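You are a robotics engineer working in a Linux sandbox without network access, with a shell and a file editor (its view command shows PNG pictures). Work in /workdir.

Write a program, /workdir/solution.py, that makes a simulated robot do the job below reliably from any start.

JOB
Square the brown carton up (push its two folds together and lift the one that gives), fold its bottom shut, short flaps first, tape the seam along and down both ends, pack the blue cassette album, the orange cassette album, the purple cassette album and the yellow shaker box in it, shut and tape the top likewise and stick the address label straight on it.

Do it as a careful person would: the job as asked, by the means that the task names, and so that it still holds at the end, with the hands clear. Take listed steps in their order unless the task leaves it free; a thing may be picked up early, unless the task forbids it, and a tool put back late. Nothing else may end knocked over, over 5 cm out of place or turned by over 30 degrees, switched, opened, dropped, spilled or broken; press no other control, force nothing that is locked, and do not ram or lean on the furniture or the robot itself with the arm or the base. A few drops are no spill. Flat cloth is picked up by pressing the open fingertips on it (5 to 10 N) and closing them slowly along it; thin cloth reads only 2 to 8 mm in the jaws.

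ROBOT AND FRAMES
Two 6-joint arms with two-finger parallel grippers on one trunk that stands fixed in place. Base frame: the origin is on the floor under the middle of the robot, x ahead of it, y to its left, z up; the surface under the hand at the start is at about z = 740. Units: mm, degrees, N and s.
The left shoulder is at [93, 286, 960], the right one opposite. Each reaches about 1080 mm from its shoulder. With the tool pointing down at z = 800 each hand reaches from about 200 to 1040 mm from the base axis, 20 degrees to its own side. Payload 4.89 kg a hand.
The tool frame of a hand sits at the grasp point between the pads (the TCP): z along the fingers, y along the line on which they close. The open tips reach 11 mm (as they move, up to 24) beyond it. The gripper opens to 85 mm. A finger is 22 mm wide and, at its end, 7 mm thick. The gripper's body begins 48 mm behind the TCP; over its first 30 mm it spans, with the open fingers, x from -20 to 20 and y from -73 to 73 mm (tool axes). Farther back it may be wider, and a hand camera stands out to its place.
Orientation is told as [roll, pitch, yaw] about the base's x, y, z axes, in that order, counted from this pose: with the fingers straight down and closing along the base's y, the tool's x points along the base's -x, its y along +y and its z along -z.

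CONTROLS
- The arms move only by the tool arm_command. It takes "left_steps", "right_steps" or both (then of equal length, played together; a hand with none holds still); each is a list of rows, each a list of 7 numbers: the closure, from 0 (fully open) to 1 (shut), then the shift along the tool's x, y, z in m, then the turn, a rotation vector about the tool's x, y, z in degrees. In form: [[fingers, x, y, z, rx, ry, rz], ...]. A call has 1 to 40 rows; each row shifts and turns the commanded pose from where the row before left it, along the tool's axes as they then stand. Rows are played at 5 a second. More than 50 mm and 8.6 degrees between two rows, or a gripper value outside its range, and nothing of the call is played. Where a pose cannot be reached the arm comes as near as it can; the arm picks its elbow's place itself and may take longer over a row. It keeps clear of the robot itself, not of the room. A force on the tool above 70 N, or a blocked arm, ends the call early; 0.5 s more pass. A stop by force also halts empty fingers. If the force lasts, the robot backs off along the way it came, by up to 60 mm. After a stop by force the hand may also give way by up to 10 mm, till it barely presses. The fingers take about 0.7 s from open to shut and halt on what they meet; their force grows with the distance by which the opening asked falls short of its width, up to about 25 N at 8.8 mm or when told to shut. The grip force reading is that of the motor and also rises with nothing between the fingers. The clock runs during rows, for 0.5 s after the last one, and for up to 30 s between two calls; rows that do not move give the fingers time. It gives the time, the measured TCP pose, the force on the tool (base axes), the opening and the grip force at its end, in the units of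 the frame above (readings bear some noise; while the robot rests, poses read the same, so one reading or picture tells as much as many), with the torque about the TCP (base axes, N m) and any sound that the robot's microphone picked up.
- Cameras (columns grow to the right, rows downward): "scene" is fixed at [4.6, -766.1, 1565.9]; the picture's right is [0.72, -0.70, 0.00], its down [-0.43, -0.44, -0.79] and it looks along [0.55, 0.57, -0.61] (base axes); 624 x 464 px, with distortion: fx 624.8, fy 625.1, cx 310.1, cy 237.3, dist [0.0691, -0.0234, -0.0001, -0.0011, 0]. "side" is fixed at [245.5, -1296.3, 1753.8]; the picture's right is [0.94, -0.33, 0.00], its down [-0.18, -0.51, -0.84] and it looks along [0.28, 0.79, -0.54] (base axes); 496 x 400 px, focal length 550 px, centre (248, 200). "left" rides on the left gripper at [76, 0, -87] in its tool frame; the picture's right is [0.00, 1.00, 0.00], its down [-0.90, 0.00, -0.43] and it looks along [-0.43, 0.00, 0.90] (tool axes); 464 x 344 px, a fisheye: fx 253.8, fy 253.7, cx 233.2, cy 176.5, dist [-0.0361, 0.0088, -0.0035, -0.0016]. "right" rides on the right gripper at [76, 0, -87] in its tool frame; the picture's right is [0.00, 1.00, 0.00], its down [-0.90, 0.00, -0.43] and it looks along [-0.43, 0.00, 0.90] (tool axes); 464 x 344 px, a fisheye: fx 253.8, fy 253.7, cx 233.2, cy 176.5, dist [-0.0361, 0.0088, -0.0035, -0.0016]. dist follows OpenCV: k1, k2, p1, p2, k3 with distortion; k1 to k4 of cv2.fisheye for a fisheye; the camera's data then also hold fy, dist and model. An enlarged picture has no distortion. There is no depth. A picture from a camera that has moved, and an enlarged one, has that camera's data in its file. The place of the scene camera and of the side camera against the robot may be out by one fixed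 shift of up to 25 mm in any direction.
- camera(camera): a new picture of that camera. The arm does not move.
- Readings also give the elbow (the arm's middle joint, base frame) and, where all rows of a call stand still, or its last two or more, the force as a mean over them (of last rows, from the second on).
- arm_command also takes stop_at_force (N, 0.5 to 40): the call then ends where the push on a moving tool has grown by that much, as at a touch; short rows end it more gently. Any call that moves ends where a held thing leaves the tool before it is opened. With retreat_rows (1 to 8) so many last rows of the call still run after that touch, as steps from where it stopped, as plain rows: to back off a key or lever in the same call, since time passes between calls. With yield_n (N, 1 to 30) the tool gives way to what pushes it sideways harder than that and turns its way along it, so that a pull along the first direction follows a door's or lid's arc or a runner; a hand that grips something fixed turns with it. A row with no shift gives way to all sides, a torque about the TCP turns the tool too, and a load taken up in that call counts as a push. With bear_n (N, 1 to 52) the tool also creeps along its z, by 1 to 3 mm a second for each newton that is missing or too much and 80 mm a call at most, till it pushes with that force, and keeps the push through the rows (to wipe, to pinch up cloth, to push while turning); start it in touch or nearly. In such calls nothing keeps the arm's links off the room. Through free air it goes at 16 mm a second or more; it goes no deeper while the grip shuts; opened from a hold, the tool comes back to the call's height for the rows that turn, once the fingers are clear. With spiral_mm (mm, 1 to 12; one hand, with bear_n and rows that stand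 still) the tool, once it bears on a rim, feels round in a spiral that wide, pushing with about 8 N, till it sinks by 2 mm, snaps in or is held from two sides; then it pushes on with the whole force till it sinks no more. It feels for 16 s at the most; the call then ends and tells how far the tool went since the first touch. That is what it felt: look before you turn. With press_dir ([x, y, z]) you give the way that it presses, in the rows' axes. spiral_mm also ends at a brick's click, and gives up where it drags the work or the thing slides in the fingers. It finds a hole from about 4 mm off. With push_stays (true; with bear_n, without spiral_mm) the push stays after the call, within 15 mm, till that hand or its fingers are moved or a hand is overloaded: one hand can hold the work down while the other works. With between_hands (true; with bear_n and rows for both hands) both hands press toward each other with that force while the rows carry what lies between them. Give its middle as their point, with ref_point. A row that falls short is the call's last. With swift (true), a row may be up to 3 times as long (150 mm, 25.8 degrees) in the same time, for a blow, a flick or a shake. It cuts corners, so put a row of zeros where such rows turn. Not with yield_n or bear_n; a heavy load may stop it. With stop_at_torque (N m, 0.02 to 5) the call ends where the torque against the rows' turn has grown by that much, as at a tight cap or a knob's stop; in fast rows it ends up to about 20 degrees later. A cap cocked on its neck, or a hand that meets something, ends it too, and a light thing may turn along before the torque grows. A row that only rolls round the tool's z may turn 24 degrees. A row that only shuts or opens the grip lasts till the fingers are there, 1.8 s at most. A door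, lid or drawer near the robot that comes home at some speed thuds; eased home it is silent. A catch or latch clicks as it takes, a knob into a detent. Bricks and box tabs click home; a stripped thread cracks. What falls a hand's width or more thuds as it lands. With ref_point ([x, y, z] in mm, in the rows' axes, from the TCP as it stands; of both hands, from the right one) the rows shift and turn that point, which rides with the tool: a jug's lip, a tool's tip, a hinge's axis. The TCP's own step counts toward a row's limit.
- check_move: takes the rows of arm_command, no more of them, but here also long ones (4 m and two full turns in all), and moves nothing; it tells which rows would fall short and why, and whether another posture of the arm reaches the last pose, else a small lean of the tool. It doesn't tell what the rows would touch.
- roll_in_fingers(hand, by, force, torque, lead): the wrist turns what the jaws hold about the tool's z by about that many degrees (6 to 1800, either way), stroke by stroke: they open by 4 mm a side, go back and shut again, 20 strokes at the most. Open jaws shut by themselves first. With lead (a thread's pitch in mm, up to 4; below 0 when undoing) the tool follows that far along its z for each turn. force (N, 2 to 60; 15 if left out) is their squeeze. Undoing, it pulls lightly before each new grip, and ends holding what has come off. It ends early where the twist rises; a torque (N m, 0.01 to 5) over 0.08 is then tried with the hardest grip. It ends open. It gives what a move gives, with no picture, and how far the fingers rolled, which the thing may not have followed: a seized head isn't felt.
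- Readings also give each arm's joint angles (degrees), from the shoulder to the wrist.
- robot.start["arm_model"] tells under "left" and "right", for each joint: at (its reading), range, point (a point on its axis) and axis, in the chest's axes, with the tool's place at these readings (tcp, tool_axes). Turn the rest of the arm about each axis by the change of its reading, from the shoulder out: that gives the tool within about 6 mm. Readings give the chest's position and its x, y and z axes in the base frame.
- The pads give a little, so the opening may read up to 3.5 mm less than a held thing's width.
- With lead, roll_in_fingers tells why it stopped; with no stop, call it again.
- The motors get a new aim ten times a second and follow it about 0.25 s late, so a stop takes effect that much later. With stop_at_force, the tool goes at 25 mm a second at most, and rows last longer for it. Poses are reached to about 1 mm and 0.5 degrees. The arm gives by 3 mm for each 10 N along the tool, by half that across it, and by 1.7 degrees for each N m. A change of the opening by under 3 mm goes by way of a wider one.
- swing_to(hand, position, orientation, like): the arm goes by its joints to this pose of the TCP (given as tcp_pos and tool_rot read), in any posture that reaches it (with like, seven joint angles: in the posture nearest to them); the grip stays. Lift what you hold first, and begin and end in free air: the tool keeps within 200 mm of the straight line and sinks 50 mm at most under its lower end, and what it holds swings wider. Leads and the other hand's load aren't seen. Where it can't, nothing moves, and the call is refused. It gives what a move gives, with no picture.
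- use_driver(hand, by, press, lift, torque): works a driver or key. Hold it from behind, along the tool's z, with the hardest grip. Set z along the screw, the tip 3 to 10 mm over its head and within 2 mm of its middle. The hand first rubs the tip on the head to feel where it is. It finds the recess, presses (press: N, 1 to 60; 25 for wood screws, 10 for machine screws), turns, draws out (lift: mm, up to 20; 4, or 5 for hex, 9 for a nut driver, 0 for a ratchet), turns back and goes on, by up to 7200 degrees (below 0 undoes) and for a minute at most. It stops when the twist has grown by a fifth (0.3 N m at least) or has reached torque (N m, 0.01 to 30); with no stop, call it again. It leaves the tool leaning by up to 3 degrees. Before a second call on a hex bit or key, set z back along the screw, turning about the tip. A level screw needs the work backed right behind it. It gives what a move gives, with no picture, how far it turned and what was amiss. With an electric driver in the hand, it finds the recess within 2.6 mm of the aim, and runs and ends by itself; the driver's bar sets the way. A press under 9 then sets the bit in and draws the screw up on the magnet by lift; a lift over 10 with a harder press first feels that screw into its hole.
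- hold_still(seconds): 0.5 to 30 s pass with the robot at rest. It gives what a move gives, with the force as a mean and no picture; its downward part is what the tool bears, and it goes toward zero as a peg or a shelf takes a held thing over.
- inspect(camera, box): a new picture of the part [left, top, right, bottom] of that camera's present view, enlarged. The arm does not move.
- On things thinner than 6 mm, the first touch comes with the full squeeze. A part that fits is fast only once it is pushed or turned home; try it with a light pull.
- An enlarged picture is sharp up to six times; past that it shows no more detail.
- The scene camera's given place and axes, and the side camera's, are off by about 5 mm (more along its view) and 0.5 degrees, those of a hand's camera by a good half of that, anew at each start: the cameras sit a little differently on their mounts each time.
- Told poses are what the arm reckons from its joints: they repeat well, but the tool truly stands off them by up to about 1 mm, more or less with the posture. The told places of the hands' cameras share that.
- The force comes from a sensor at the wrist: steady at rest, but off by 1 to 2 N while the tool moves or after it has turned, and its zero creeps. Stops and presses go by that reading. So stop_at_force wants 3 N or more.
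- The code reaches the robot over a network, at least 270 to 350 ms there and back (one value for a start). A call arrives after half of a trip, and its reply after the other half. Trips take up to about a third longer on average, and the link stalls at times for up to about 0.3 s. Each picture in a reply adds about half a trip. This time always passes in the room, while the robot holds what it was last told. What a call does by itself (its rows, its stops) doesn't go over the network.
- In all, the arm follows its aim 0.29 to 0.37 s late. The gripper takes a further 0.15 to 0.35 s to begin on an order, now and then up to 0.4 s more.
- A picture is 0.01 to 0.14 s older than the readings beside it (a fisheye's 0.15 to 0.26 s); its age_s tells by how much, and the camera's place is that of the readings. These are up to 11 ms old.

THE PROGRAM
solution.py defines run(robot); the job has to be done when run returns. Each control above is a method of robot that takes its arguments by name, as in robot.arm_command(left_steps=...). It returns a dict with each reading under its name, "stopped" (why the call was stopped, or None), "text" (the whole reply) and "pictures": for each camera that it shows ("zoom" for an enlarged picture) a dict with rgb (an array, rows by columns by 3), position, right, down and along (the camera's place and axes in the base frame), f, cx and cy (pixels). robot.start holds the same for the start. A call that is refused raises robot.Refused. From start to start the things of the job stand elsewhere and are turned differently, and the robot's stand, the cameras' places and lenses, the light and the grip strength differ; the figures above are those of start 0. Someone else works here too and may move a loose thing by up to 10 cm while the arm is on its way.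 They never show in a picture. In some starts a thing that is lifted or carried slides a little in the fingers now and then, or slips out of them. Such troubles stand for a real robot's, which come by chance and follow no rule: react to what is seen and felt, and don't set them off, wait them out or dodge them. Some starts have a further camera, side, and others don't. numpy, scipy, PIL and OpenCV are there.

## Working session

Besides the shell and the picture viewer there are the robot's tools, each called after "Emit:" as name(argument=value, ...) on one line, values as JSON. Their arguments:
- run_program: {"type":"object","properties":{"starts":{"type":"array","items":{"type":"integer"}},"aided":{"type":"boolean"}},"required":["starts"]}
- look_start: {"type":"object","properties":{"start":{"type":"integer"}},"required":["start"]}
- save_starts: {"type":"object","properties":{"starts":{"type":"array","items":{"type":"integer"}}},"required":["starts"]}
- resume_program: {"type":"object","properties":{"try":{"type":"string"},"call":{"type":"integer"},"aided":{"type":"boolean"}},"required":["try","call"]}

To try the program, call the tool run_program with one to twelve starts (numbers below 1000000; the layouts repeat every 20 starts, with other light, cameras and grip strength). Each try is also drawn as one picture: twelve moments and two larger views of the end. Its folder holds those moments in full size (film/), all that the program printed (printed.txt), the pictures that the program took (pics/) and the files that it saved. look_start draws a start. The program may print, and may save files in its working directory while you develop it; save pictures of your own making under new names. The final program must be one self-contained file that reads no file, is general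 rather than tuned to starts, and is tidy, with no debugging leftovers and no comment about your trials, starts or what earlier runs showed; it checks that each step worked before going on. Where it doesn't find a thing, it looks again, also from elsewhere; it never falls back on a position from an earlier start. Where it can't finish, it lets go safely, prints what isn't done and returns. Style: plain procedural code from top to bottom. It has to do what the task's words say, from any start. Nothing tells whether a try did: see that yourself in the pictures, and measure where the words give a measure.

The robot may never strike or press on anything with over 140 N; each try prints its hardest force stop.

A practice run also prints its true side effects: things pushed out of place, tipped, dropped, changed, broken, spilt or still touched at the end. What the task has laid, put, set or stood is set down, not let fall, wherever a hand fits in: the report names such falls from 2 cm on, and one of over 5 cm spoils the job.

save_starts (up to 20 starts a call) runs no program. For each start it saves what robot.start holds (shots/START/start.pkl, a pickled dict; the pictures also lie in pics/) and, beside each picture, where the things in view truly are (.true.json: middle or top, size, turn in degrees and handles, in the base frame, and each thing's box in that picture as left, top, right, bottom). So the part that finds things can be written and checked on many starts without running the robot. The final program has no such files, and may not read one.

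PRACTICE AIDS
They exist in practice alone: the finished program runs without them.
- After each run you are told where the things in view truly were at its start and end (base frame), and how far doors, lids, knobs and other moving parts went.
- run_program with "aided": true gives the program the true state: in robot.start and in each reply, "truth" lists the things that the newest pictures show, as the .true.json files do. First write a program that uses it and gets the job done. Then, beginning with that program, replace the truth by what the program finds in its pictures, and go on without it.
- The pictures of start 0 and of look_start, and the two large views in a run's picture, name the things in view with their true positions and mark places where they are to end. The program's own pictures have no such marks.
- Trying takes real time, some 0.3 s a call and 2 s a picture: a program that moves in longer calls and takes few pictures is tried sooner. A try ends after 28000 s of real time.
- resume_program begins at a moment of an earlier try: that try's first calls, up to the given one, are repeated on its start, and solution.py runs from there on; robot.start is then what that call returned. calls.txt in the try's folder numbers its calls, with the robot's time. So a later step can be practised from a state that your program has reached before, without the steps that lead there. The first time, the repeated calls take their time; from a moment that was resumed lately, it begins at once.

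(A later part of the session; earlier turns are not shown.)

View /tmp/m.png

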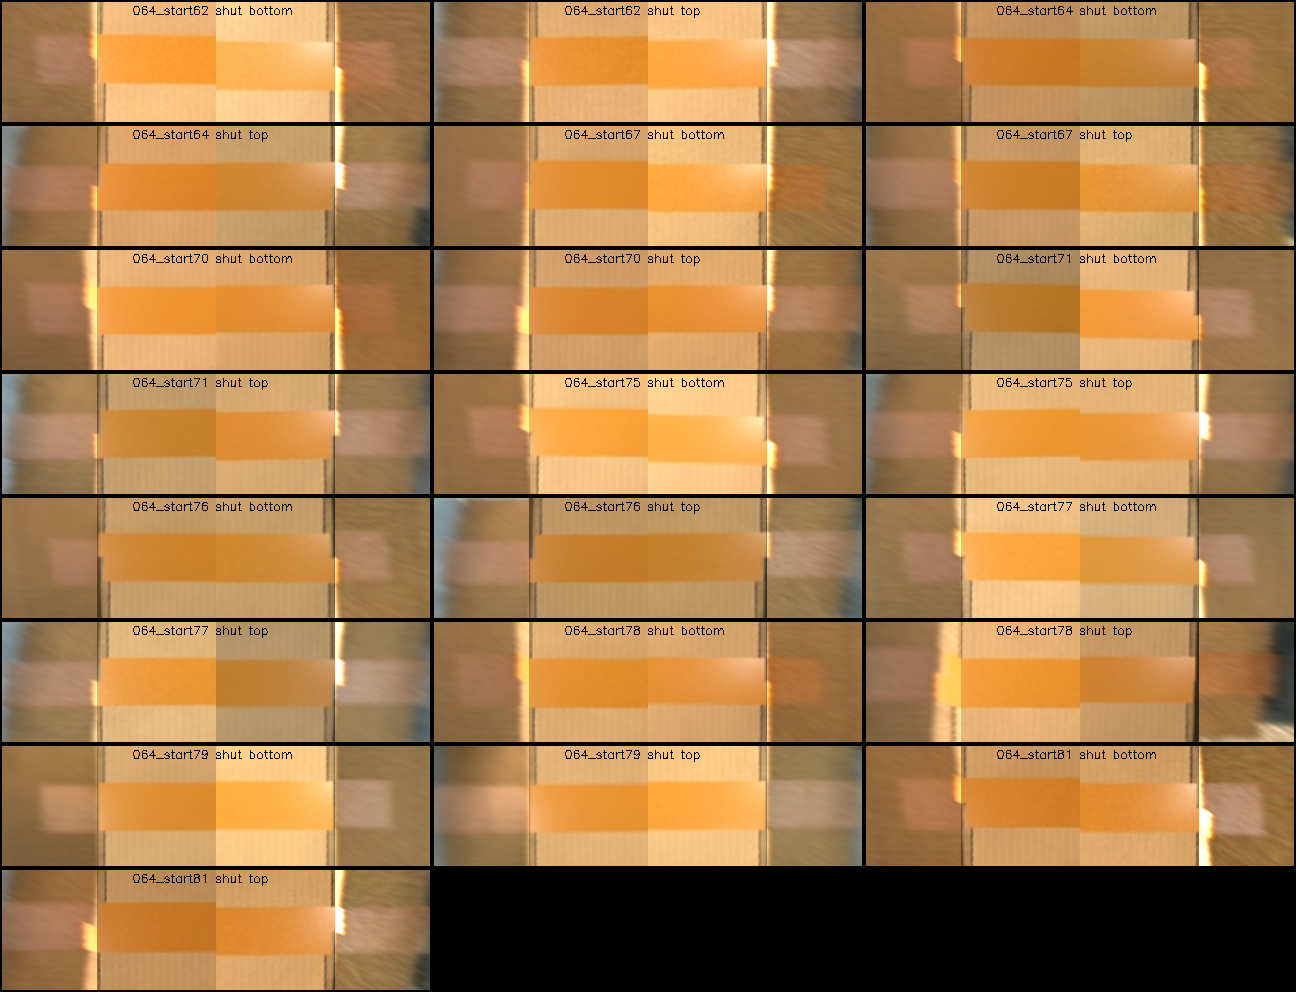

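```bash
cd /workdir && grep -n -E "heard|stopped|GRASP" runs/064_start76/log.txt | cut -c1-210 | sed -n 1,50p; echo; grep -n -B3 -A10 "purple album NONE" runs/064_start75/log.txt | cut -c1-170 | head -40; grep -c -E "dev only|pickle|truth" solution.py
```

```text
120:   GRASP [47.   0.   0.5] tau 44.1
123:108 286s stroke:1003<tape_seam:1038 r[ 722    7 1063] F[5.2 2.  0. ] o22.3 g26 heard: rip
124:109 288s stroke:1003<tape_seam:1038 r[ 722    7 1098] F[ 4.6  2.1 -1.2] o22.3 g26 heard: rip
128:   GRASP [46.2  0.  -0. ] tau 44.5
131:114 296s stroke:1003<tape_seam:1041 r[ 677   32 1119] F[-1.7  5.4  5.4] o22.0 g25 heard: rip
132:115 298s stroke:1003<tape_seam:1041 r[ 661   40 1119] F[-0.8  3.7  7.7] o22.0 g26 heard: rip
133:116 300s stroke:1003<tape_seam:1041 r[ 628   58 1119] F[-1.   3.9  7. ] o22.0 g26 heard: rip
135:117 302s steady:1017<tape_seam:1042 l[527 119 939] F[-2.2 -2.   1.7] o85.1 g0 heard: rip stopped in row 4 (left hand): the held thing left the tool; the commanded pose is now the measured one
142:   GRASP [45.9  0.   0.5] tau 44.3
145:126 320s stroke:1003<tape_seam:1045 r[ 520  116 1096] F[-1.7  2.8  3.7] o22.0 g26 heard: rip
147:128 324s stroke:1003<tape_seam:1045 r[ 458  150 1095] F[-1.7  3.   5.1] o22.0 g26 heard: rip, rip
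148:129 327s stroke:1003<tape_seam:1045 r[ 414  174 1095] F[-1.2  4.4  4.1] o22.0 g26 heard: rip
152:   GRASP [46.1  0.   0.2] tau 44.4
154:133 334s stroke:1003<tape_seam:1048 r[ 377  195 1056] F[-8.1  8.  -2. ] o22.3 g26 heard: rip
155:134 336s stroke:1003<tape_seam:1048 r[ 377  195 1040] F[-8.3  6.  -0.4] o22.3 g26 heard: rip
156:135 338s stroke:1003<tape_seam:1048 r[ 378  194 1023] F[-8.4  7.8 -0.1] o22.3 g26 heard: rip
159:137 340s carry:1030<tape_seam:1053 r[ 396  184 1035] F[-4.3  4.7 -1.4] o22.3 g26 heard: snap
165:   GRASP [45.1  0.   0.9] tau 43.8
166:143 367s put_gun_back:972<tape:1096 r[ 541 -373  776] F[-0.4  0.1 -0.4] o22.0 g26 stopped in row 15 (right hand): the force on the tool changed by as much as was asked; the commanded pose now lies on the ro
203:177 469s place_item:1251<pack:1281 l[657  30 820] F[ 0.  -0.2 -1.5] o37.6 g15 stopped in row 5 (left hand): the force on the tool changed by as much as was asked; the commanded pose now lies on the row's li
225:197 523s place_item:1251<pack:1281 l[542  93 819] F[-0.4 -0.4 -1.4] o37.6 g15 stopped in row 6 (left hand): the force on the tool changed by as much as was asked; the commanded pose now lies on the row's li
247:217 576s place_item:1251<pack:1281 l[575  77 816] F[-0.1 -0.6 -1.7] o37.6 g15 stopped in row 6 (left hand): the force on the tool changed by as much as was asked; the commanded pose now lies on the row's li
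267:235 635s place_item:1250<pack:1281 l[639  64 829] F[-0.2 -0.3  0. ] o51.1 g12 stopped in row 40 (left hand): the force on the tool changed by as much as was asked; the commanded pose now lies on the row's l
307:   GRASP [46.8  0.  30. ] tau 38.6
311:   GRASP [45.6  0.  30.3] tau 39.1
312:274 755s put_gun_back:972<tape:1096 r[ 537 -375  803] F[-0.9  0.6 -2.6] o22.0 g26 stopped in row 9 (right hand): the force on the tool changed by as much as was asked; the commanded pose now lies on the row
327:   GRASP [45.4  0.   0.6] tau 42.7
335:295 804s stroke:1003<tape_seam:1038 r[731  13 989] F[5.9 2.  0.2] o22.3 g26 heard: rip
336:296 806s stroke:1003<tape_seam:1038 r[ 731   14 1024] F[ 4.2  1.8 -1.2] o22.3 g25 heard: rip
340:   GRASP [45.4  0.  -0.4] tau 43.7
344:302 816s stroke:1003<tape_seam:1041 r[ 686   39 1042] F[-1.8  4.2  5.8] o22.0 g26 heard: rip
345:303 817s stroke:1003<tape_seam:1041 r[ 670   47 1042] F[-0.9  3.8  8.1] o22.0 g26 heard: rip
346:304 819s stroke:1003<tape_seam:1041 r[ 635   65 1042] F[-1.   3.8  6.2] o22.0 g26 heard: rip
348:305 821s steady:1017<tape_seam:1042 l[535 119 860] F[-0.9 -0.8 -0.4] o85.1 g0 stopped in row 4 (left hand): the held thing left the tool; the commanded pose is now the measured one
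355:   GRASP [45.5  0.  -0.6] tau 43.6
358:314 839s stroke:1003<tape_seam:1045 r[ 528  121 1018] F[-1.3  2.   6.1] o22.0 g26 heard: rip
359:315 842s stroke:1003<tape_seam:1045 r[ 466  154 1018] F[-1.   3.2  4.3] o22.0 g26 heard: rip, rip
361:317 846s stroke:1003<tape_seam:1045 r[ 422  177 1018] F[-2.4  2.6  5.1] o22.0 g26 heard: rip
365:   GRASP [45.8  0.  -0.4] tau 43.6
367:321 854s stroke:1003<tape_seam:1048 r[384 198 981] F[-7.8  6.5 -2. ] o22.3 g26 heard: rip
368:322 855s stroke:1003<tape_seam:1048 r[385 197 965] F[-8.6  6.2  0.1] o22.3 g26 heard: rip
369:323 857s stroke:1003<tape_seam:1048 r[385 197 947] F[-8.4  5.9  0.1] o22.9 g26 heard: rip
372:325 860s carry:1030<tape_seam:1053 r[402 188 960] F[-5.6  4.6 -0.6] o22.9 g26 heard: snap
378:   GRASP [44.6  0.  -0.1] tau 42.8
379:331 885s put_gun_back:972<tape:1096 r[ 537 -373  775] F[ 0.2  0.6 -2.2] o22.0 g26 stopped in row 14 (right hand): the force on the tool changed by as much as was asked; the commanded pose now lies on the ro

211-   IS_PACKED True
212-185 503s find:547<find_item:1186 l[780 362 962] F[-1.6 -0.1  0.6] o84.7 g0
213-187 pic left find:547<find_item:1186
214:   LOC purple album NONE [728.  419.5] 89.7 s0.28 q0.50  
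215-188 509s find:547<find_item:1186 l[736 362 971] F[-2.   0.3  0.7] o84.7 g0
216-190 pic left find:547<find_item:1186
217-   LOC purple album ok [727.2 360.6] 89.7 s0.46 q1.00  
218-191 516s pick_item:1222<pack:1280 l[728 350 950] F[0.6 0.5 0. ] o58.0 g0
219-192 521s pick_item:1223<pack:1280 l[728 350 857] F[0.  0.  0.2] o58.0 g0
220-193 pic left is_still_there:563<pick_item:1223
221-   IS_STILL_THERE True
222-194 524s pick_item:1224<pack:1280 l[728 350 812] F[ 0.1 -0.1  0.2] o58.0 g0
223-195 526s take:254<pick_item:1225 l[728 350 813] F[0.4 0.1 0.2] o37.7 g22
224-196 529s pick_item:1227<pack:1280 l[ 728  350 1025] F[ 0.4  0.  -2.4] o37.7 g23
0
```

Emit:
run_program(starts=[82,83,84,85,86,87,88,89,90,91])

```text
start 82: the program ran to its end; ended at 935 s after 353 calls; force stops 0; side effects: none; picture: runs/065_start82/film.png
truly, at the start (base frame, mm): brown carton middle [623.0, 153.0, 742.0], turned -95.0 degrees; blue cassette album middle [748.0, 418.0, 780.0], turned 82.0 degrees; brown carton inside top [582.0, 156.0, 821.0], turned -95.0 degrees; orange cassette album middle [675.0, 425.0, 780.0], turned 84.0 degrees; purple cassette album middle [601.0, 432.0, 780.0], turned 86.0 degrees; yellow shaker box middle [827.0, 420.0, 778.0], turned 88.0 degrees; address label middle [558.0, -251.0, 819.0], turned -87.0 degrees; order tray middle [709.0, 422.0, 746.0], turned 84.0 degrees; brown carton back bottom flap middle [523.0, 5.0, 751.0], turned to 0.0 degrees (shut 90.0, open 0.0); brown carton right bottom flap middle [524.0, -32.0, 744.0], turned to -0.0 degrees (shut 90.0, open 0.0); brown carton back wall middle [611.0, -2.0, 751.0], turned to 178.0 degrees (shut 90.0, open 0.0); label feeder middle [584.0, -250.0, 781.0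], turned -87.0 degrees; brown carton back top flap middle [698.0, -9.0, 751.0], turned to 0.0 degrees (shut 90.0, open 0.0); brown carton front bottom flap middle [536.0, 160.0, 742.0], turned to 0.0 degrees (shut 90.0, open 0.0); brown carton left bottom flap middle [543.0, 197.0, 748.0], turned to 0.0 degrees (shut 90.0, open 0.0); brown carton left wall middle [627.0, 190.0, 748.0], turned to 2.0 degrees (shut 90.0, open 0.0)
truly, at the end (base frame, mm): brown carton middle [595.0, -9.0, 790.0], turned 153.0 degrees; blue cassette album middle [699.0, 14.0, 783.0], turned 62.0 degrees; brown carton inside top [632.0, 62.0, 748.0], turned 153.0 degrees; orange cassette album middle [547.0, 94.0, 783.0], turned 63.0 degrees; purple cassette album middle [606.0, 65.0, 781.0], turned 64.0 degrees; yellow shaker box middle [657.0, 52.0, 780.0], turned 154.0 degrees; address label middle [612.0, 30.0, 840.0], turned -118.0 degrees; red tape gun middle [638.0, -387.0, 773.0], turned 3.0 degrees; label feeder middle [584.0, -250.0, 781.0], turned -87.0 degrees; packing tray middle [647.0, -319.0, 744.0], turned -87.0 degrees; order tray middle [709.0, 422.0, 746.0], turned 84.0 degrees; brown carton right top flap middle [561.0, 100.0, 834.0], turned to 89.7 degrees (shut 90.0, open 0.0); brown carton back top flap middle [645.0, 99.0, 838.0], turned to 89.8 degrees (shut 90.0, open 0.0); brown carton right wall middle [526.0, 117.0, 790.0], turned to 87.9 degrees (shut 90.0, open 0.0); brown carton back wall middle [664.0, 134.0, 790.0], turned to 92.1 degrees (shut 90.0, open 0.0)
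truly, parts that move: brown carton back bottom flap turns from 90 (shut) to 0 (open) degrees: 0 at the start, -1.4 to 90.3 on the way, 90 at the end; brown carton right bottom flap turns from 90 (shut) to 0 (open) degrees: -0 at the start, -0.1 to 90.6 on the way, 89.7 at the end; brown carton back wall turns from 90 (shut) to 0 (open) degrees: 178 at the start, 59.4 to 178 on the way, 92.1 at the end; brown carton back top flap turns from 90 (shut) to 0 (open) degrees: 0 at the start, -1.5 to 90.3 on the way, 89.8 at the end; brown carton front bottom flap turns from 90 (shut) to 0 (open) degrees: 0 at the start, -7 to 90.3 on the way, 90 at the end; brown carton left bottom flap turns from 90 (shut) to 0 (open) degrees: 0 at the start, -1.4 to 90.7 on the way, 89.7 at the end; brown carton left wall turns from 90 (shut) to 0 (open) degrees: 2 at the start, 2 to 120.6 on the way, 87.9 at the end; brown carton left top flap turns from 90 (shut) to 0 (open) degrees: 0 at the start, -0.2 to 91.2 on the way, 89.7 at the end

start 83: the program ran to its end; ended at 1033 s after 389 calls; force stops 0; side effects: none; picture: runs/065_start83/film.png
truly, at the start (base frame, mm): brown carton middle [678.0, 125.0, 742.0], turned -92.0 degrees; blue cassette album middle [730.0, 383.0, 780.0], turned -7.0 degrees; brown carton inside top [636.0, 127.0, 821.0], turned -92.0 degrees; orange cassette album middle [736.0, 457.0, 780.0], turned -5.0 degrees; purple cassette album middle [742.0, 531.0, 780.0], turned -3.0 degrees; yellow shaker box middle [733.0, 305.0, 778.0], turned -1.0 degrees; address label middle [616.0, -229.0, 819.0], turned -89.0 degrees; brown carton back bottom flap middle [584.0, -26.0, 751.0], turned to 0.0 degrees (shut 90.0, open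 0.0); brown carton right bottom flap middle [586.0, -63.0, 744.0], turned to -0.0 degrees (shut 90.0, open 0.0); label feeder middle [642.0, -228.0, 781.0], turned -89.0 degrees; brown carton back wall middle [671.0, -29.0, 751.0], turned to 178.0 degrees (shut 90.0, open 0.0); brown carton right wall middle [670.0, -67.0, 744.0], turned to 2.0 degrees (shut 90.0, open 0.0); brown carton right top flap middle [753.0, -70.0, 744.0], turned to -0.0 degrees (shut 90.0, open 0.0); brown carton back top flap middle [759.0, -33.0, 751.0], turned to 0.0 degrees (shut 90.0, open 0.0); brown carton front bottom flap middle [590.0, 129.0, 742.0], turned to 0.0 degrees (shut 90.0, open 0.0); packing tray middle [703.0, -299.0, 744.0], turned -89.0 degrees
truly, at the end (base frame, mm): brown carton middle [597.0, -18.0, 790.0], turned 152.0 degrees; blue cassette album middle [703.0, 4.0, 783.0], turned -118.0 degrees; brown carton inside top [634.0, 51.0, 748.0], turned 152.0 degrees; orange cassette album middle [554.0, 85.0, 783.0], turned -117.0 degrees; purple cassette album middle [612.0, 55.0, 781.0], turned -117.0 degrees; yellow shaker box middle [661.0, 39.0, 781.0], turned 63.0 degrees; address label middle [617.0, 19.0, 840.0], turned -119.0 degrees; label feeder middle [643.0, -228.0, 781.0], turned -89.0 degrees; red tape gun middle [699.0, -363.0, 773.0], turned 0.0 degrees; brown carton right top flap middle [564.0, 90.0, 834.0], turned to 89.7 degrees (shut 90.0, open 0.0); packing tray middle [704.0, -299.0, 744.0], turned -89.0 degrees; order tray middle [733.0, 423.0, 746.0], turned -5.0 degrees; brown carton right wall middle [529.0, 108.0, 790.0], turned to 88.3 degrees (shut 90.0, open 0.0); brown carton back top flap middle [649.0, 89.0, 838.0], turned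 to 89.8 degrees (shut 90.0, open 0.0); brown carton back wall middle [668.0, 123.0, 790.0], turned to 91.7 degrees (shut 90.0, open 0.0)
truly, parts that move: brown carton back bottom flap turns from 90 (shut) to 0 (open) degrees: 0 at the start, -0.7 to 90 on the way, 90 at the end; brown carton right bottom flap turns from 90 (shut) to 0 (open) degrees: -0 at the start, -0 to 90 on the way, 89.7 at the end; brown carton back wall turns from 90 (shut) to 0 (open) degrees: 178 at the start, 59.1 to 178 on the way, 91.7 at the end; brown carton right wall turns from 90 (shut) to 0 (open) degrees: 2 at the start, 2 to 120.9 on the way, 88.3 at the end; brown carton right top flap turns from 90 (shut) to 0 (open) degrees: -0 at the start, -0.4 to 90.4 on the way, 89.7 at the end; brown carton back top flap turns from 90 (shut) to 0 (open) degrees: 0 at the start, -2.4 to 90.3 on the way, 89.8 at the end; brown carton front bottom flap turns from 90 (shut) to 0 (open) degrees: 0 at the start, -6.3 to 90.3 on the way, 90 at the end; brown carton left bottom flap turns from 90 (shut) to 0 (open) degrees: 0 at the start, -1.1 to 90 on the way, 89.7 at the end

start 84: the program ran to its end; ended at 973 s after 366 calls; force stops 0; side effects: none; picture: runs/065_start84/film.png
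truly, at the start (base frame, mm): brown carton middle [628.0, 69.0, 742.0], turned -94.0 degrees; blue cassette album middle [639.0, 325.0, 780.0], turned -83.0 degrees; brown carton inside top [586.0, 72.0, 821.0], turned -94.0 degrees; orange cassette album middle [712.0, 336.0, 780.0], turned -81.0 degrees; purple cassette album middle [785.0, 348.0, 780.0], turned -79.0 degrees; yellow shaker box middle [563.0, 303.0, 778.0], turned -77.0 degrees; address label middle [559.0, -272.0, 819.0], turned -92.0 degrees; brown carton back bottom flap middle [530.0, -80.0, 751.0], turned to 0.0 degrees (shut 90.0, open 0.0); brown carton back wall middle [617.0, -85.0, 751.0], turned to 178.0 degrees (shut 90.0, open 0.0); label feeder middle [585.0, -273.0, 781.0], turned -92.0 degrees; brown carton back top flap middle [705.0, -91.0, 751.0], turned to 0.0 degrees (shut 90.0, open 0.0); brown carton front bottom flap middle [540.0, 75.0, 742.0], turned to 0.0 degrees (shut 90.0, open 0.0); brown carton left bottom flap middle [547.0, 112.0, 748.0], turned to 0.0 degrees (shut 90.0, open 0.0); brown carton left wall middle [630.0, 107.0, 748.0], turned to 2.0 degrees (shut 90.0, open 0.0); brown carton front top flap middle [715.0, 63.0, 742.0], turned to 0.0 degrees (shut 90.0, open 0.0); order tray middle [678.0, 331.0, 746.0], turned -81.0 degrees
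truly, at the end (base frame, mm): brown carton middle [599.0, -60.0, 790.0], turned 152.0 degrees; blue cassette album middle [702.0, -39.0, 783.0], turned -119.0 degrees; brown carton inside top [636.0, 10.0, 748.0], turned 152.0 degrees; orange cassette album middle [555.0, 43.0, 783.0], turned -117.0 degrees; purple cassette album middle [609.0, 13.0, 781.0], turned -117.0 degrees; yellow shaker box middle [660.0, -2.0, 780.0], turned -27.0 degrees; address label middle [614.0, -21.0, 840.0], turned -117.0 degrees; label feeder middle [585.0, -273.0, 781.0], turned -92.0 degrees; red tape gun middle [627.0, -411.0, 773.0], turned -3.0 degrees; packing tray middle [642.0, -347.0, 744.0], turned -92.0 degrees; order tray middle [678.0, 331.0, 746.0], turned -81.0 degrees; brown carton right top flap middle [565.0, 49.0, 834.0], turned to 89.7 degrees (shut 90.0, open 0.0); brown carton right wall middle [530.0, 66.0, 790.0], turned to 87.5 degrees (shut 90.0, open 0.0)
truly, parts that move: brown carton back bottom flap turns from 90 (shut) to 0 (open) degrees: 0 at the start, -0.7 to 90 on the way, 90 at the end; brown carton back wall turns from 90 (shut) to 0 (open) degrees: 178 at the start, 58.8 to 178 on the way, 92.5 at the end; brown carton back top flap turns from 90 (shut) to 0 (open) degrees: 0 at the start, -1.6 to 90.3 on the way, 89.7 at the end; brown carton front bottom flap turns from 90 (shut) to 0 (open) degrees: 0 at the start, -5.2 to 90.1 on the way, 90 at the end; brown carton left bottom flap turns from 90 (shut) to 0 (open) degrees: 0 at the start, -0.2 to 89.8 on the way, 89.7 at the end; brown carton left wall turns from 90 (shut) to 0 (open) degrees: 2 at the start, 2 to 121.2 on the way, 87.5 at the end; brown carton front top flap turns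 from 90 (shut) to 0 (open) degrees: 0 at the start, 0 to 90.3 on the way, 89.8 at the end; brown carton left top flap turns from 90 (shut) to 0 (open) degrees: 0 at the start, -0.5 to 91.3 on the way, 89.7 at the end

start 85: the program ran to its end; ended at 935 s after 360 calls; force stops 0; side effects: none; picture: runs/065_start85/film.png
truly, at the start (base frame, mm): brown carton middle [626.0, 129.0, 742.0], turned -100.0 degrees; blue cassette album middle [620.0, 421.0, 780.0], turned 14.0 degrees; brown carton inside top [584.0, 136.0, 821.0], turned -100.0 degrees; orange cassette album middle [599.0, 492.0, 780.0], turned 16.0 degrees; purple cassette album middle [579.0, 563.0, 780.0], turned 18.0 degrees; yellow shaker box middle [651.0, 349.0, 778.0], turned 20.0 degrees; address label middle [552.0, -242.0, 819.0], turned -89.0 degrees; brown carton back bottom flap middle [513.0, -9.0, 751.0], turned to 0.0 degrees (shut 90.0, open 0.0); brown carton back wall middle [600.0, -24.0, 751.0], turned to 178.0 degrees (shut 90.0, open 0.0); brown carton back top flap middle [686.0, -39.0, 751.0], turned to 0.0 degrees (shut 90.0, open 0.0); brown carton front bottom flap middle [539.0, 143.0, 742.0], turned to 0.0 degrees (shut 90.0, open 0.0); brown carton left bottom flap middle [549.0, 180.0, 748.0], turned to 0.0 degrees (shut 90.0, open 0.0); brown carton left wall middle [632.0, 166.0, 748.0], turned to 2.0 degrees (shut 90.0, open 0.0); order tray middle [609.0, 459.0, 746.0], turned 16.0 degrees; brown carton front top flap middle [712.0, 114.0, 742.0], turned to 0.0 degrees (shut 90.0, open 0.0); brown carton left top flap middle [714.0, 152.0, 748.0], turned to 0.0 degrees (shut 90.0, open 0.0)
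truly, at the end (base frame, mm): brown carton middle [596.0, -19.0, 790.0], turned 152.0 degrees; blue cassette album middle [703.0, 4.0, 783.0], turned 62.0 degrees; orange cassette album middle [550.0, 84.0, 783.0], turned 63.0 degrees; purple cassette album middle [607.0, 54.0, 781.0], turned 63.0 degrees; yellow shaker box middle [658.0, 39.0, 780.0], turned 63.0 degrees; address label middle [613.0, 22.0, 840.0], turned -117.0 degrees; red tape gun middle [630.0, -382.0, 773.0], turned 0.0 degrees; label feeder middle [578.0, -242.0, 781.0], turned -89.0 degrees; order tray middle [609.0, 459.0, 746.0], turned 16.0 degrees; packing tray middle [638.0, -313.0, 744.0], turned -89.0 degrees; brown carton right top flap middle [563.0, 89.0, 834.0], turned to 89.7 degrees (shut 90.0, open 0.0); brown carton back top flap middle [647.0, 89.0, 838.0], turned to 89.8 degrees (shut 90.0, open 0.0); brown carton right wall middle [527.0, 107.0, 790.0], turned to 88.3 degrees (shut 90.0, open 0.0); brown carton back wall middle [666.0, 123.0, 790.0], turned to 91.7 degrees (shut 90.0, open 0.0)
truly, parts that move: brown carton back bottom flap turns from 90 (shut) to 0 (open) degrees: 0 at the start, -1.5 to 90.1 on the way, 90 at the end; brown carton back wall turns from 90 (shut) to 0 (open) degrees: 178 at the start, 59.3 to 178 on the way, 91.7 at the end; brown carton back top flap turns from 90 (shut) to 0 (open) degrees: 0 at the start, -1.2 to 90.3 on the way, 89.8 at the end; brown carton front bottom flap turns from 90 (shut) to 0 (open) degrees: 0 at the start, -5.6 to 90 on the way, 90 at the end; brown carton left bottom flap turns from 90 (shut) to 0 (open) degrees: 0 at the start, -0.5 to 89.8 on the way, 89.7 at the end; brown carton left wall turns from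 90 (shut) to 0 (open) degrees: 2 at the start, 2 to 120.7 on the way, 88.3 at the end; brown carton front top flap turns from 90 (shut) to 0 (open) degrees: 0 at the start, 0 to 90.3 on the way, 89.8 at the end; brown carton left top flap turns from 90 (shut) to 0 (open) degrees: 0 at the start, -1.3 to 90.3 on the way, 89.7 at the end

start 86: the program ran to its end; ended at 974 s after 380 calls; force stops 0; side effects: none; picture: runs/065_start86/film.png
truly, at the start (base frame, mm): brown carton middle [620.0, 26.0, 742.0], turned -82.0 degrees; blue cassette album middle [678.0, 311.0, 780.0], turned 106.0 degrees; brown carton inside top [578.0, 19.0, 821.0], turned -82.0 degrees; orange cassette album middle [608.0, 289.0, 780.0], turned 108.0 degrees; purple cassette album middle [537.0, 266.0, 780.0], turned 110.0 degrees; yellow shaker box middle [750.0, 344.0, 778.0], turned 112.0 degrees; address label middle [572.0, -324.0, 819.0], turned -88.0 degrees; brown carton back bottom flap middle [556.0, -140.0, 751.0], turned to 0.0 degrees (shut 90.0, open 0.0); label feeder middle [598.0, -323.0, 781.0], turned -88.0 degrees; order tray middle [640.0, 299.0, 746.0], turned 108.0 degrees; brown carton back wall middle [642.0, -128.0, 751.0], turned to 178.0 degrees (shut 90.0, open 0.0); brown carton right wall middle [648.0, -165.0, 744.0], turned to 2.0 degrees (shut 90.0, open 0.0); brown carton front bottom flap middle [533.0, 13.0, 742.0], turned to 0.0 degrees (shut 90.0, open 0.0); brown carton back top flap middle [729.0, -115.0, 751.0], turned to 0.0 degrees (shut 90.0, open 0.0); brown carton right top flap middle [730.0, -153.0, 744.0], turned to -0.0 degrees (shut 90.0, open 0.0); brown carton left bottom flap middle [531.0,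 51.0, 748.0], turned to 0.0 degrees (shut 90.0, open 0.0)
truly, at the end (base frame, mm): brown carton middle [597.0, -69.0, 790.0], turned 152.0 degrees; blue cassette album middle [701.0, -48.0, 783.0], turned 61.0 degrees; brown carton inside top [634.0, 1.0, 748.0], turned 152.0 degrees; orange cassette album middle [551.0, 34.0, 783.0], turned 62.0 degrees; purple cassette album middle [610.0, 6.0, 781.0], turned 63.0 degrees; yellow shaker box middle [660.0, -10.0, 780.0], turned 153.0 degrees; address label middle [614.0, -30.0, 840.0], turned -119.0 degrees; label feeder middle [598.0, -323.0, 781.0], turned -88.0 degrees; red tape gun middle [657.0, -461.0, 773.0], turned 2.0 degrees; packing tray middle [659.0, -392.0, 744.0], turned -88.0 degrees; order tray middle [640.0, 299.0, 746.0], turned 108.0 degrees; brown carton right top flap middle [564.0, 41.0, 834.0], turned to 89.7 degrees (shut 90.0, open 0.0)
truly, parts that move: brown carton back bottom flap turns from 90 (shut) to 0 (open) degrees: 0 at the start, -0.2 to 90.3 on the way, 90 at the end; brown carton back wall turns from 90 (shut) to 0 (open) degrees: 178 at the start, 59.2 to 178 on the way, 92.2 at the end; brown carton right wall turns from 90 (shut) to 0 (open) degrees: 2 at the start, 2 to 120.8 on the way, 87.8 at the end; brown carton front bottom flap turns from 90 (shut) to 0 (open) degrees: 0 at the start, -6.3 to 90.3 on the way, 90 at the end; brown carton back top flap turns from 90 (shut) to 0 (open) degrees: 0 at the start, -3.2 to 90.3 on the way, 89.8 at the end; brown carton right top flap turns from 90 (shut) to 0 (open) degrees: -0 at the start, -0.5 to 92 on the way, 89.7 at the end; brown carton left bottom flap turns from 90 (shut) to 0 (open) degrees: 0 at the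 start, -0.4 to 90 on the way, 89.7 at the end; brown carton left top flap turns from 90 (shut) to 0 (open) degrees: 0 at the start, -1.4 to 90.8 on the way, 89.7 at the end

start 87: the program ran to its end; ended at 938 s after 352 calls; force stops 0; side effects: none; picture: runs/065_start87/film.png
truly, at the start (base frame, mm): brown carton middle [681.0, 222.0, 742.0], turned -75.0 degrees; blue cassette album middle [836.0, 476.0, 780.0], turned -100.0 degrees; brown carton inside top [640.0, 211.0, 821.0], turned -75.0 degrees; orange cassette album middle [909.0, 465.0, 780.0], turned -98.0 degrees; purple cassette album middle [982.0, 455.0, 780.0], turned -96.0 degrees; yellow shaker box middle [757.0, 477.0, 778.0], turned -94.0 degrees; address label middle [637.0, -171.0, 819.0], turned -89.0 degrees; label feeder middle [663.0, -171.0, 781.0], turned -89.0 degrees; brown carton right bottom flap middle [650.0, 15.0, 744.0], turned to -0.0 degrees (shut 90.0, open 0.0); brown carton back bottom flap middle [636.0, 50.0, 751.0], turned to 0.0 degrees (shut 90.0, open 0.0); brown carton right wall middle [731.0, 36.0, 744.0], turned to 2.0 degrees (shut 90.0, open 0.0); brown carton back wall middle [721.0, 73.0, 751.0], turned to 178.0 degrees (shut 90.0, open 0.0); brown carton left bottom flap middle [590.0, 237.0, 748.0], turned to 0.0 degrees (shut 90.0, open 0.0); brown carton left wall middle [671.0, 259.0, 748.0], turned to 2.0 degrees (shut 90.0, open 0.0); packing tray middle [723.0, -242.0, 744.0], turned -89.0 degrees; brown carton front bottom flap middle [596.0, 200.0, 742.0], turned to 0.0 degrees (shut 90.0, open 0.0)
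truly, at the end (base frame, mm): brown carton middle [599.0, 21.0, 790.0], turned 152.0 degrees; blue cassette album middle [705.0, 44.0, 783.0], turned -118.0 degrees; brown carton inside top [636.0, 91.0, 748.0], turned 152.0 degrees; orange cassette album middle [556.0, 123.0, 783.0], turned -117.0 degrees; purple cassette album middle [612.0, 95.0, 781.0], turned 63.0 degrees; yellow shaker box middle [662.0, 79.0, 780.0], turned -27.0 degrees; address label middle [620.0, 57.0, 840.0], turned -118.0 degrees; brown carton right top flap middle [565.0, 129.0, 834.0], turned to 89.7 degrees (shut 90.0, open 0.0); brown carton back top flap middle [650.0, 129.0, 838.0], turned to 89.8 degrees (shut 90.0, open 0.0); brown carton right wall middle [530.0, 147.0, 790.0], turned to 88.1 degrees (shut 90.0, open 0.0); red tape gun middle [715.0, -304.0, 773.0], turned 3.0 degrees; brown carton back wall middle [668.0, 164.0, 790.0], turned to 91.9 degrees (shut 90.0, open 0.0); label feeder middle [665.0, -170.0, 781.0], turned -89.0 degrees; packing tray middle [725.0, -241.0, 744.0], turned -89.0 degrees; brown carton front top flap middle [617.0, 56.0, 838.0], turned to 89.8 degrees (shut 90.0, open 0.0); brown carton right bottom flap middle [565.0, 129.0, 745.0], turned to 89.7 degrees (shut 90.0, open 0.0)
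truly, parts that move: brown carton right bottom flap turns from 90 (shut) to 0 (open) degrees: -0 at the start, -1.4 to 90 on the way, 89.7 at the end; brown carton back bottom flap turns from 90 (shut) to 0 (open) degrees: 0 at the start, -1.5 to 90 on the way, 90 at the end; brown carton right wall turns from 90 (shut) to 0 (open) degrees: 2 at the start, 2 to 121 on the way, 88.1 at the end; brown carton back wall turns from 90 (shut) to 0 (open) degrees: 178 at the start, 59 to 178 on the way, 91.9 at the end; brown carton left bottom flap turns from 90 (shut) to 0 (open) degrees: 0 at the start, -0.3 to 90 on the way, 89.7 at the end; brown carton left wall turns from 90 (shut) to 0 (open) degrees: 2 at the start, 2 to 121 on the way, 88.1 at the end; brown carton front bottom flap turns from 90 (shut) to 0 (open) degrees: 0 at the start, -4.9 to 90.3 on the way, 90 at the end; brown carton left top flap turns from 90 (shut) to 0 (open) degrees: 0 at the start, -1.5 to 90 on the way, 89.7 at the end

start 88: the program ran to its end; ended at 983 s after 372 calls; force stops 0; side effects: none; picture: runs/065_start88/film.png
truly, at the start (base frame, mm): brown carton middle [469.0, 172.0, 742.0], turned -86.0 degrees; blue cassette album middle [559.0, 432.0, 780.0], turned 64.0 degrees; brown carton inside top [427.0, 169.0, 821.0], turned -86.0 degrees; orange cassette album middle [491.0, 462.0, 780.0], turned 66.0 degrees; purple cassette album middle [423.0, 492.0, 780.0], turned 68.0 degrees; yellow shaker box middle [634.0, 410.0, 778.0], turned 70.0 degrees; address label middle [407.0, -173.0, 819.0], turned -90.0 degrees; order tray middle [522.0, 448.0, 746.0], turned 66.0 degrees; brown carton back wall middle [481.0, 18.0, 751.0],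 turned to 178.0 degrees (shut 90.0, open 0.0); brown carton back bottom flap middle [393.0, 11.0, 751.0], turned to 0.0 degrees (shut 90.0, open 0.0); brown carton back top flap middle [568.0, 25.0, 751.0], turned to 0.0 degrees (shut 90.0, open 0.0); brown carton right wall middle [483.0, -20.0, 744.0], turned to 2.0 degrees (shut 90.0, open 0.0); brown carton right top flap middle [567.0, -13.0, 744.0], turned to -0.0 degrees (shut 90.0, open 0.0); brown carton left wall middle [466.0, 210.0, 748.0], turned to 2.0 degrees (shut 90.0, open 0.0); brown carton front bottom flap middle [381.0, 165.0, 742.0], turned to 0.0 degrees (shut 90.0, open 0.0); brown carton front top flap middle [556.0, 179.0, 742.0], turned to 0.0 degrees (shut 90.0, open 0.0)
truly, at the end (base frame, mm): brown carton middle [519.0, -2.0, 790.0], turned 152.0 degrees; blue cassette album middle [624.0, 20.0, 783.0], turned 61.0 degrees; brown carton inside top [557.0, 68.0, 748.0], turned 152.0 degrees; orange cassette album middle [477.0, 98.0, 783.0], turned 62.0 degrees; purple cassette album middle [531.0, 70.0, 781.0], turned 62.0 degrees; yellow shaker box middle [582.0, 55.0, 780.0], turned 152.0 degrees; address label middle [538.0, 35.0, 840.0], turned -119.0 degrees; red tape gun middle [474.0, -306.0, 773.0], turned 4.0 degrees; order tray middle [522.0, 448.0, 746.0], turned 66.0 degrees; packing tray middle [493.0, -244.0, 744.0], turned -90.0 degrees; brown carton right top flap middle [487.0, 107.0, 834.0], turned to 89.7 degrees (shut 90.0, open 0.0); brown carton back top flap middle [570.0, 106.0, 838.0], turned to 89.9 degrees (shut 90.0, open 0.0); label feeder middle [433.0, -173.0, 781.0], turned -90.0 degrees; brown carton back wall middle [589.0, 140.0, 790.0], turned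 to 92.2 degrees (shut 90.0, open 0.0); purple patch plug middle [738.0, -429.0, 751.0], turned -90.0 degrees; brown carton right wall middle [451.0, 125.0, 790.0], turned to 87.8 degrees (shut 90.0, open 0.0)
truly, parts that move: brown carton back wall turns from 90 (shut) to 0 (open) degrees: 178 at the start, 59.1 to 178 on the way, 92.2 at the end; brown carton back bottom flap turns from 90 (shut) to 0 (open) degrees: 0 at the start, -1.4 to 90.3 on the way, 90 at the end; brown carton back top flap turns from 90 (shut) to 0 (open) degrees: 0 at the start, -0.9 to 90.3 on the way, 89.9 at the end; brown carton right wall turns from 90 (shut) to 0 (open) degrees: 2 at the start, 2 to 120.9 on the way, 87.8 at the end; brown carton right top flap turns from 90 (shut) to 0 (open) degrees: -0 at the start, -0 to 90.9 on the way, 89.7 at the end; brown carton left wall turns from 90 (shut) to 0 (open) degrees: 2 at the start, 2 to 120.9 on the way, 87.8 at the end; brown carton front bottom flap turns from 90 (shut) to 0 (open) degrees: 0 at the start, -5.6 to 90.3 on the way, 90 at the end; brown carton front top flap turns from 90 (shut) to 0 (open) degrees: 0 at the start, 0 to 90.3 on the way, 90 at the end

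start 89: the program ran to its end; ended at 961 s after 370 calls; force stops 0; side effects: none; picture: runs/065_start89/film.png
truly, at the start (base frame, mm): brown carton middle [561.0, 153.0, 742.0], turned -88.0 degrees; blue cassette album middle [673.0, 403.0, 780.0], turned -78.0 degrees; brown carton inside top [519.0, 152.0, 821.0], turned -88.0 degrees; orange cassette album middle [745.0, 420.0, 780.0], turned -76.0 degrees; purple cassette album middle [817.0, 438.0, 780.0], turned -74.0 degrees; yellow shaker box middle [600.0, 374.0, 778.0], turned -72.0 degrees; address label middle [469.0, -247.0, 819.0], turned -95.0 degrees; brown carton back wall middle [568.0, -1.0, 751.0], turned to 178.0 degrees (shut 90.0, open 0.0); brown carton right wall middle [569.0, -39.0, 744.0], turned to 2.0 degrees (shut 90.0, open 0.0); brown carton back bottom flap middle [480.0, -5.0, 751.0], turned to 0.0 degrees (shut 90.0, open 0.0); brown carton back top flap middle [655.0, 2.0, 751.0], turned to 0.0 degrees (shut 90.0, open 0.0); brown carton right bottom flap middle [486.0, -43.0, 744.0], turned to -0.0 degrees (shut 90.0, open 0.0); brown carton right top flap middle [653.0, -35.0, 744.0], turned to -0.0 degrees (shut 90.0, open 0.0); brown carton front bottom flap middle [474.0, 150.0, 742.0], turned to 0.0 degrees (shut 90.0, open 0.0); brown carton front top flap middle [649.0, 157.0, 742.0], turned to 0.0 degrees (shut 90.0, open 0.0); brown carton left wall middle [559.0, 191.0, 748.0], turned to 2.0 degrees (shut 90.0, open 0.0)
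truly, at the end (base frame, mm): brown carton middle [526.0, -10.0, 790.0], turned 152.0 degrees; blue cassette album middle [634.0, 11.0, 783.0], turned -119.0 degrees; brown carton inside top [564.0, 60.0, 748.0], turned 152.0 degrees; orange cassette album middle [484.0, 92.0, 783.0], turned -118.0 degrees; purple cassette album middle [539.0, 64.0, 781.0], turned -117.0 degrees; yellow shaker box middle [588.0, 47.0, 780.0], turned -27.0 degrees; address label middle [545.0, 26.0, 840.0], turned -118.0 degrees; red tape gun middle [531.0, -390.0, 773.0], turned -6.0 degrees; label feeder middle [495.0, -249.0, 781.0], turned -95.0 degrees; packing tray middle [547.0, -326.0, 744.0], turned -95.0 degrees; brown carton right top flap middle [494.0, 98.0, 834.0], turned to 89.7 degrees (shut 90.0, open 0.0); order tray middle [712.0, 412.0, 746.0], turned -76.0 degrees; brown carton back top flap middle [578.0, 97.0, 838.0], turned to 89.8 degrees (shut 90.0, open 0.0); brown carton back wall middle [597.0, 132.0, 790.0], turned to 91.8 degrees (shut 90.0, open 0.0); brown carton right wall middle [459.0, 116.0, 790.0], turned to 88.2 degrees (shut 90.0, open 0.0); purple patch plug middle [788.0, -479.0, 751.0], turned -90.0 degrees
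truly, parts that move: brown carton back wall turns from 90 (shut) to 0 (open) degrees: 178 at the start, 59.3 to 178 on the way, 91.8 at the end; brown carton right wall turns from 90 (shut) to 0 (open) degrees: 2 at the start, 2 to 120.7 on the way, 88.2 at the end; brown carton back bottom flap turns from 90 (shut) to 0 (open) degrees: 0 at the start, -1.4 to 90.1 on the way, 90 at the end; brown carton back top flap turns from 90 (shut) to 0 (open) degrees: 0 at the start, -2.4 to 90.3 on the way, 89.8 at the end; brown carton right bottom flap turns from 90 (shut) to 0 (open) degrees: -0 at the start, -0.2 to 89.8 on the way, 89.7 at the end; brown carton right top flap turns from 90 (shut) to 0 (open) degrees: -0 at the start, -0 to 90.9 on the way, 89.7 at the end; brown carton front bottom flap turns from 90 (shut) to 0 (open) degrees: 0 at the start, -6.2 to 90.1 on the way, 90 at the end; brown carton front top flap turns from 90 (shut) to 0 (open) degrees: 0 at the start, -0.3 to 90.3 on the way, 89.8 at the end

start 90: the program ran to its end; ended at 959 s after 370 calls; force stops 0; side effects: none; picture: runs/065_start90/film.png
truly, at the start (base frame, mm): brown carton middle [633.0, 189.0, 742.0], turned -89.0 degrees; blue cassette album middle [646.0, 544.0, 780.0], turned 142.0 degrees; brown carton inside top [591.0, 188.0, 821.0], turned -89.0 degrees; orange cassette album middle [603.0, 483.0, 780.0], turned 144.0 degrees; purple cassette album middle [560.0, 423.0, 780.0], turned 146.0 degrees; yellow shaker box middle [684.0, 613.0, 778.0], turned 148.0 degrees; address label middle [576.0, -169.0, 819.0], turned -90.0 degrees; brown carton back bottom flap middle [548.0, 32.0, 751.0], turned to 0.0 degrees (shut 90.0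, open 0.0); brown carton right bottom flap middle [553.0, -5.0, 744.0], turned to -0.0 degrees (shut 90.0, open 0.0); brown carton back wall middle [636.0, 34.0, 751.0], turned to 178.0 degrees (shut 90.0, open 0.0); brown carton front bottom flap middle [546.0, 187.0, 742.0], turned to 0.0 degrees (shut 90.0, open 0.0); brown carton right wall middle [637.0, -4.0, 744.0], turned to 2.0 degrees (shut 90.0, open 0.0); brown carton left bottom flap middle [549.0, 225.0, 748.0], turned to 0.0 degrees (shut 90.0, open 0.0); label feeder middle [602.0, -169.0, 781.0], turned -90.0 degrees; order tray middle [623.0, 511.0, 746.0], turned 144.0 degrees; brown carton left wall middle [633.0, 226.0, 748.0], turned to 2.0 degrees (shut 90.0, open 0.0)
truly, at the end (base frame, mm): brown carton middle [594.0, 21.0, 790.0], turned 152.0 degrees; blue cassette album middle [699.0, 41.0, 783.0], turned 61.0 degrees; brown carton inside top [631.0, 92.0, 748.0], turned 152.0 degrees; purple cassette album middle [606.0, 93.0, 781.0], turned 63.0 degrees; yellow shaker box middle [657.0, 79.0, 780.0], turned 153.0 degrees; address label middle [612.0, 60.0, 841.0], turned -117.0 degrees; red tape gun middle [653.0, -305.0, 773.0], turned 4.0 degrees; brown carton right top flap middle [562.0, 129.0, 834.0], turned to 89.7 degrees (shut 90.0, open 0.0); order tray middle [623.0, 511.0, 746.0], turned 144.0 degrees; brown carton back top flap middle [648.0, 128.0, 838.0], turned to 89.7 degrees (shut 90.0, open 0.0); brown carton right wall middle [527.0, 147.0, 790.0], turned to 89.2 degrees (shut 90.0, open 0.0); label feeder middle [602.0, -168.0, 781.0], turned -90.0 degrees; packing tray middle [662.0, -240.0, 744.0], turned -90.0 degrees; brown carton back wall middle [666.0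, 163.0, 790.0], turned to 90.8 degrees (shut 90.0, open 0.0); brown carton front top flap middle [613.0, 56.0, 838.0], turned to 89.8 degrees (shut 90.0, open 0.0)
truly, parts that move: brown carton back bottom flap turns from 90 (shut) to 0 (open) degrees: 0 at the start, -1.1 to 90 on the way, 90 at the end; brown carton right bottom flap turns from 90 (shut) to 0 (open) degrees: -0 at the start, -1.3 to 89.9 on the way, 89.7 at the end; brown carton back wall turns from 90 (shut) to 0 (open) degrees: 178 at the start, 60.1 to 178 on the way, 90.8 at the end; brown carton front bottom flap turns from 90 (shut) to 0 (open) degrees: 0 at the start, -7.6 to 90.2 on the way, 90 at the end; brown carton right wall turns from 90 (shut) to 0 (open) degrees: 2 at the start, 2 to 119.9 on the way, 89.2 at the end; brown carton left bottom flap turns from 90 (shut) to 0 (open) degrees: 0 at the start, -1 to 89.9 on the way, 89.7 at the end; brown carton left wall turns from 90 (shut) to 0 (open) degrees: 2 at the start, 2 to 119.9 on the way, 89.2 at the end; brown carton left top flap turns from 90 (shut) to 0 (open) degrees: 0 at the start, -0.4 to 90.2 on the way, 89.7 at the end

start 91: the program ran to its end; ended at 976 s after 368 calls; force stops 0; side effects: none; picture: runs/065_start91/film.png
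truly, at the start (base frame, mm): brown carton middle [520.0, 128.0, 742.0], turned -90.0 degrees; blue cassette album middle [558.0, 403.0, 780.0], turned -9.0 degrees; brown carton inside top [477.0, 128.0, 821.0], turned -90.0 degrees; orange cassette album middle [567.0, 477.0, 780.0], turned -7.0 degrees; purple cassette album middle [576.0, 550.0, 780.0], turned -5.0 degrees; yellow shaker box middle [559.0, 325.0, 778.0], turned -3.0 degrees; address label middle [475.0, -221.0, 819.0], turned -88.0 degrees; order tray middle [563.0, 443.0, 746.0], turned -7.0 degrees; brown carton back bottom flap middle [432.0, -27.0, 751.0], turned to 0.0 degrees (shut 90.0, open 0.0); brown carton back wall middle [520.0, -27.0, 751.0], turned to 178.0 degrees (shut 90.0, open 0.0); brown carton back top flap middle [607.0, -27.0, 751.0], turned to 0.0 degrees (shut 90.0, open 0.0); brown carton front bottom flap middle [432.0, 128.0, 742.0], turned to 0.0 degrees (shut 90.0, open 0.0); brown carton left bottom flap middle [436.0, 166.0, 748.0], turned to 0.0 degrees (shut 90.0, open 0.0); brown carton left wall middle [520.0, 166.0, 748.0], turned to 2.0 degrees (shut 90.0, open 0.0); brown carton front top flap middle [607.0, 128.0, 742.0], turned to 0.0 degrees (shut 90.0, open 0.0); label feeder middle [501.0, -220.0, 781.0], turned -88.0 degrees
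truly, at the end (base frame, mm): brown carton middle [521.0, -12.0, 790.0], turned 152.0 degrees; brown carton inside top [558.0, 58.0, 748.0], turned 152.0 degrees; purple cassette album middle [534.0, 59.0, 781.0], turned 63.0 degrees; yellow shaker box middle [584.0, 45.0, 780.0], turned 63.0 degrees; address label middle [540.0, 29.0, 840.0], turned -116.0 degrees; red tape gun middle [556.0, -358.0, 773.0], turned 1.0 degrees; order tray middle [563.0, 443.0, 746.0], turned -7.0 degrees; label feeder middle [501.0, -220.0, 781.0], turned -88.0 degrees; packing tray middle [562.0, -290.0, 744.0], turned -88.0 degrees; brown carton right top flap middle [488.0, 97.0, 834.0], turned to 89.7 degrees (shut 90.0, open 0.0); brown carton back top flap middle [572.0, 95.0, 838.0], turned to 89.8 degrees (shut 90.0, open 0.0); brown carton back wall middle [591.0, 130.0, 790.0], turned to 92.1 degrees (shut 90.0, open 0.0); brown carton right wall middle [453.0, 114.0, 790.0], turned to 87.9 degrees (shut 90.0, open 0.0); purple patch plug middle [788.0, -479.0, 751.0], turned -90.0 degrees
truly, parts that move: brown carton back bottom flap turns from 90 (shut) to 0 (open) degrees: 0 at the start, -1.2 to 90.2 on the way, 90 at the end; brown carton back wall turns from 90 (shut) to 0 (open) degrees: 178 at the start, 59.2 to 178 on the way, 92.1 at the end; brown carton back top flap turns from 90 (shut) to 0 (open) degrees: 0 at the start, -1.1 to 90.3 on the way, 89.8 at the end; brown carton front bottom flap turns from 90 (shut) to 0 (open) degrees: 0 at the start, -7.3 to 90.3 on the way, 90 at the end; brown carton left bottom flap turns from 90 (shut) to 0 (open) degrees: 0 at the start, -1.2 to 90 on the way, 89.7 at the end; brown carton left wall turns from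 90 (shut) to 0 (open) degrees: 2 at the start, 2 to 120.8 on the way, 87.9 at the end; brown carton front top flap turns from 90 (shut) to 0 (open) degrees: 0 at the start, -1 to 90.3 on the way, 89.8 at the end; brown carton left top flap turns from 90 (shut) to 0 (open) degrees: 0 at the start, -1.5 to 90.6 on the way, 89.7 at the end
```

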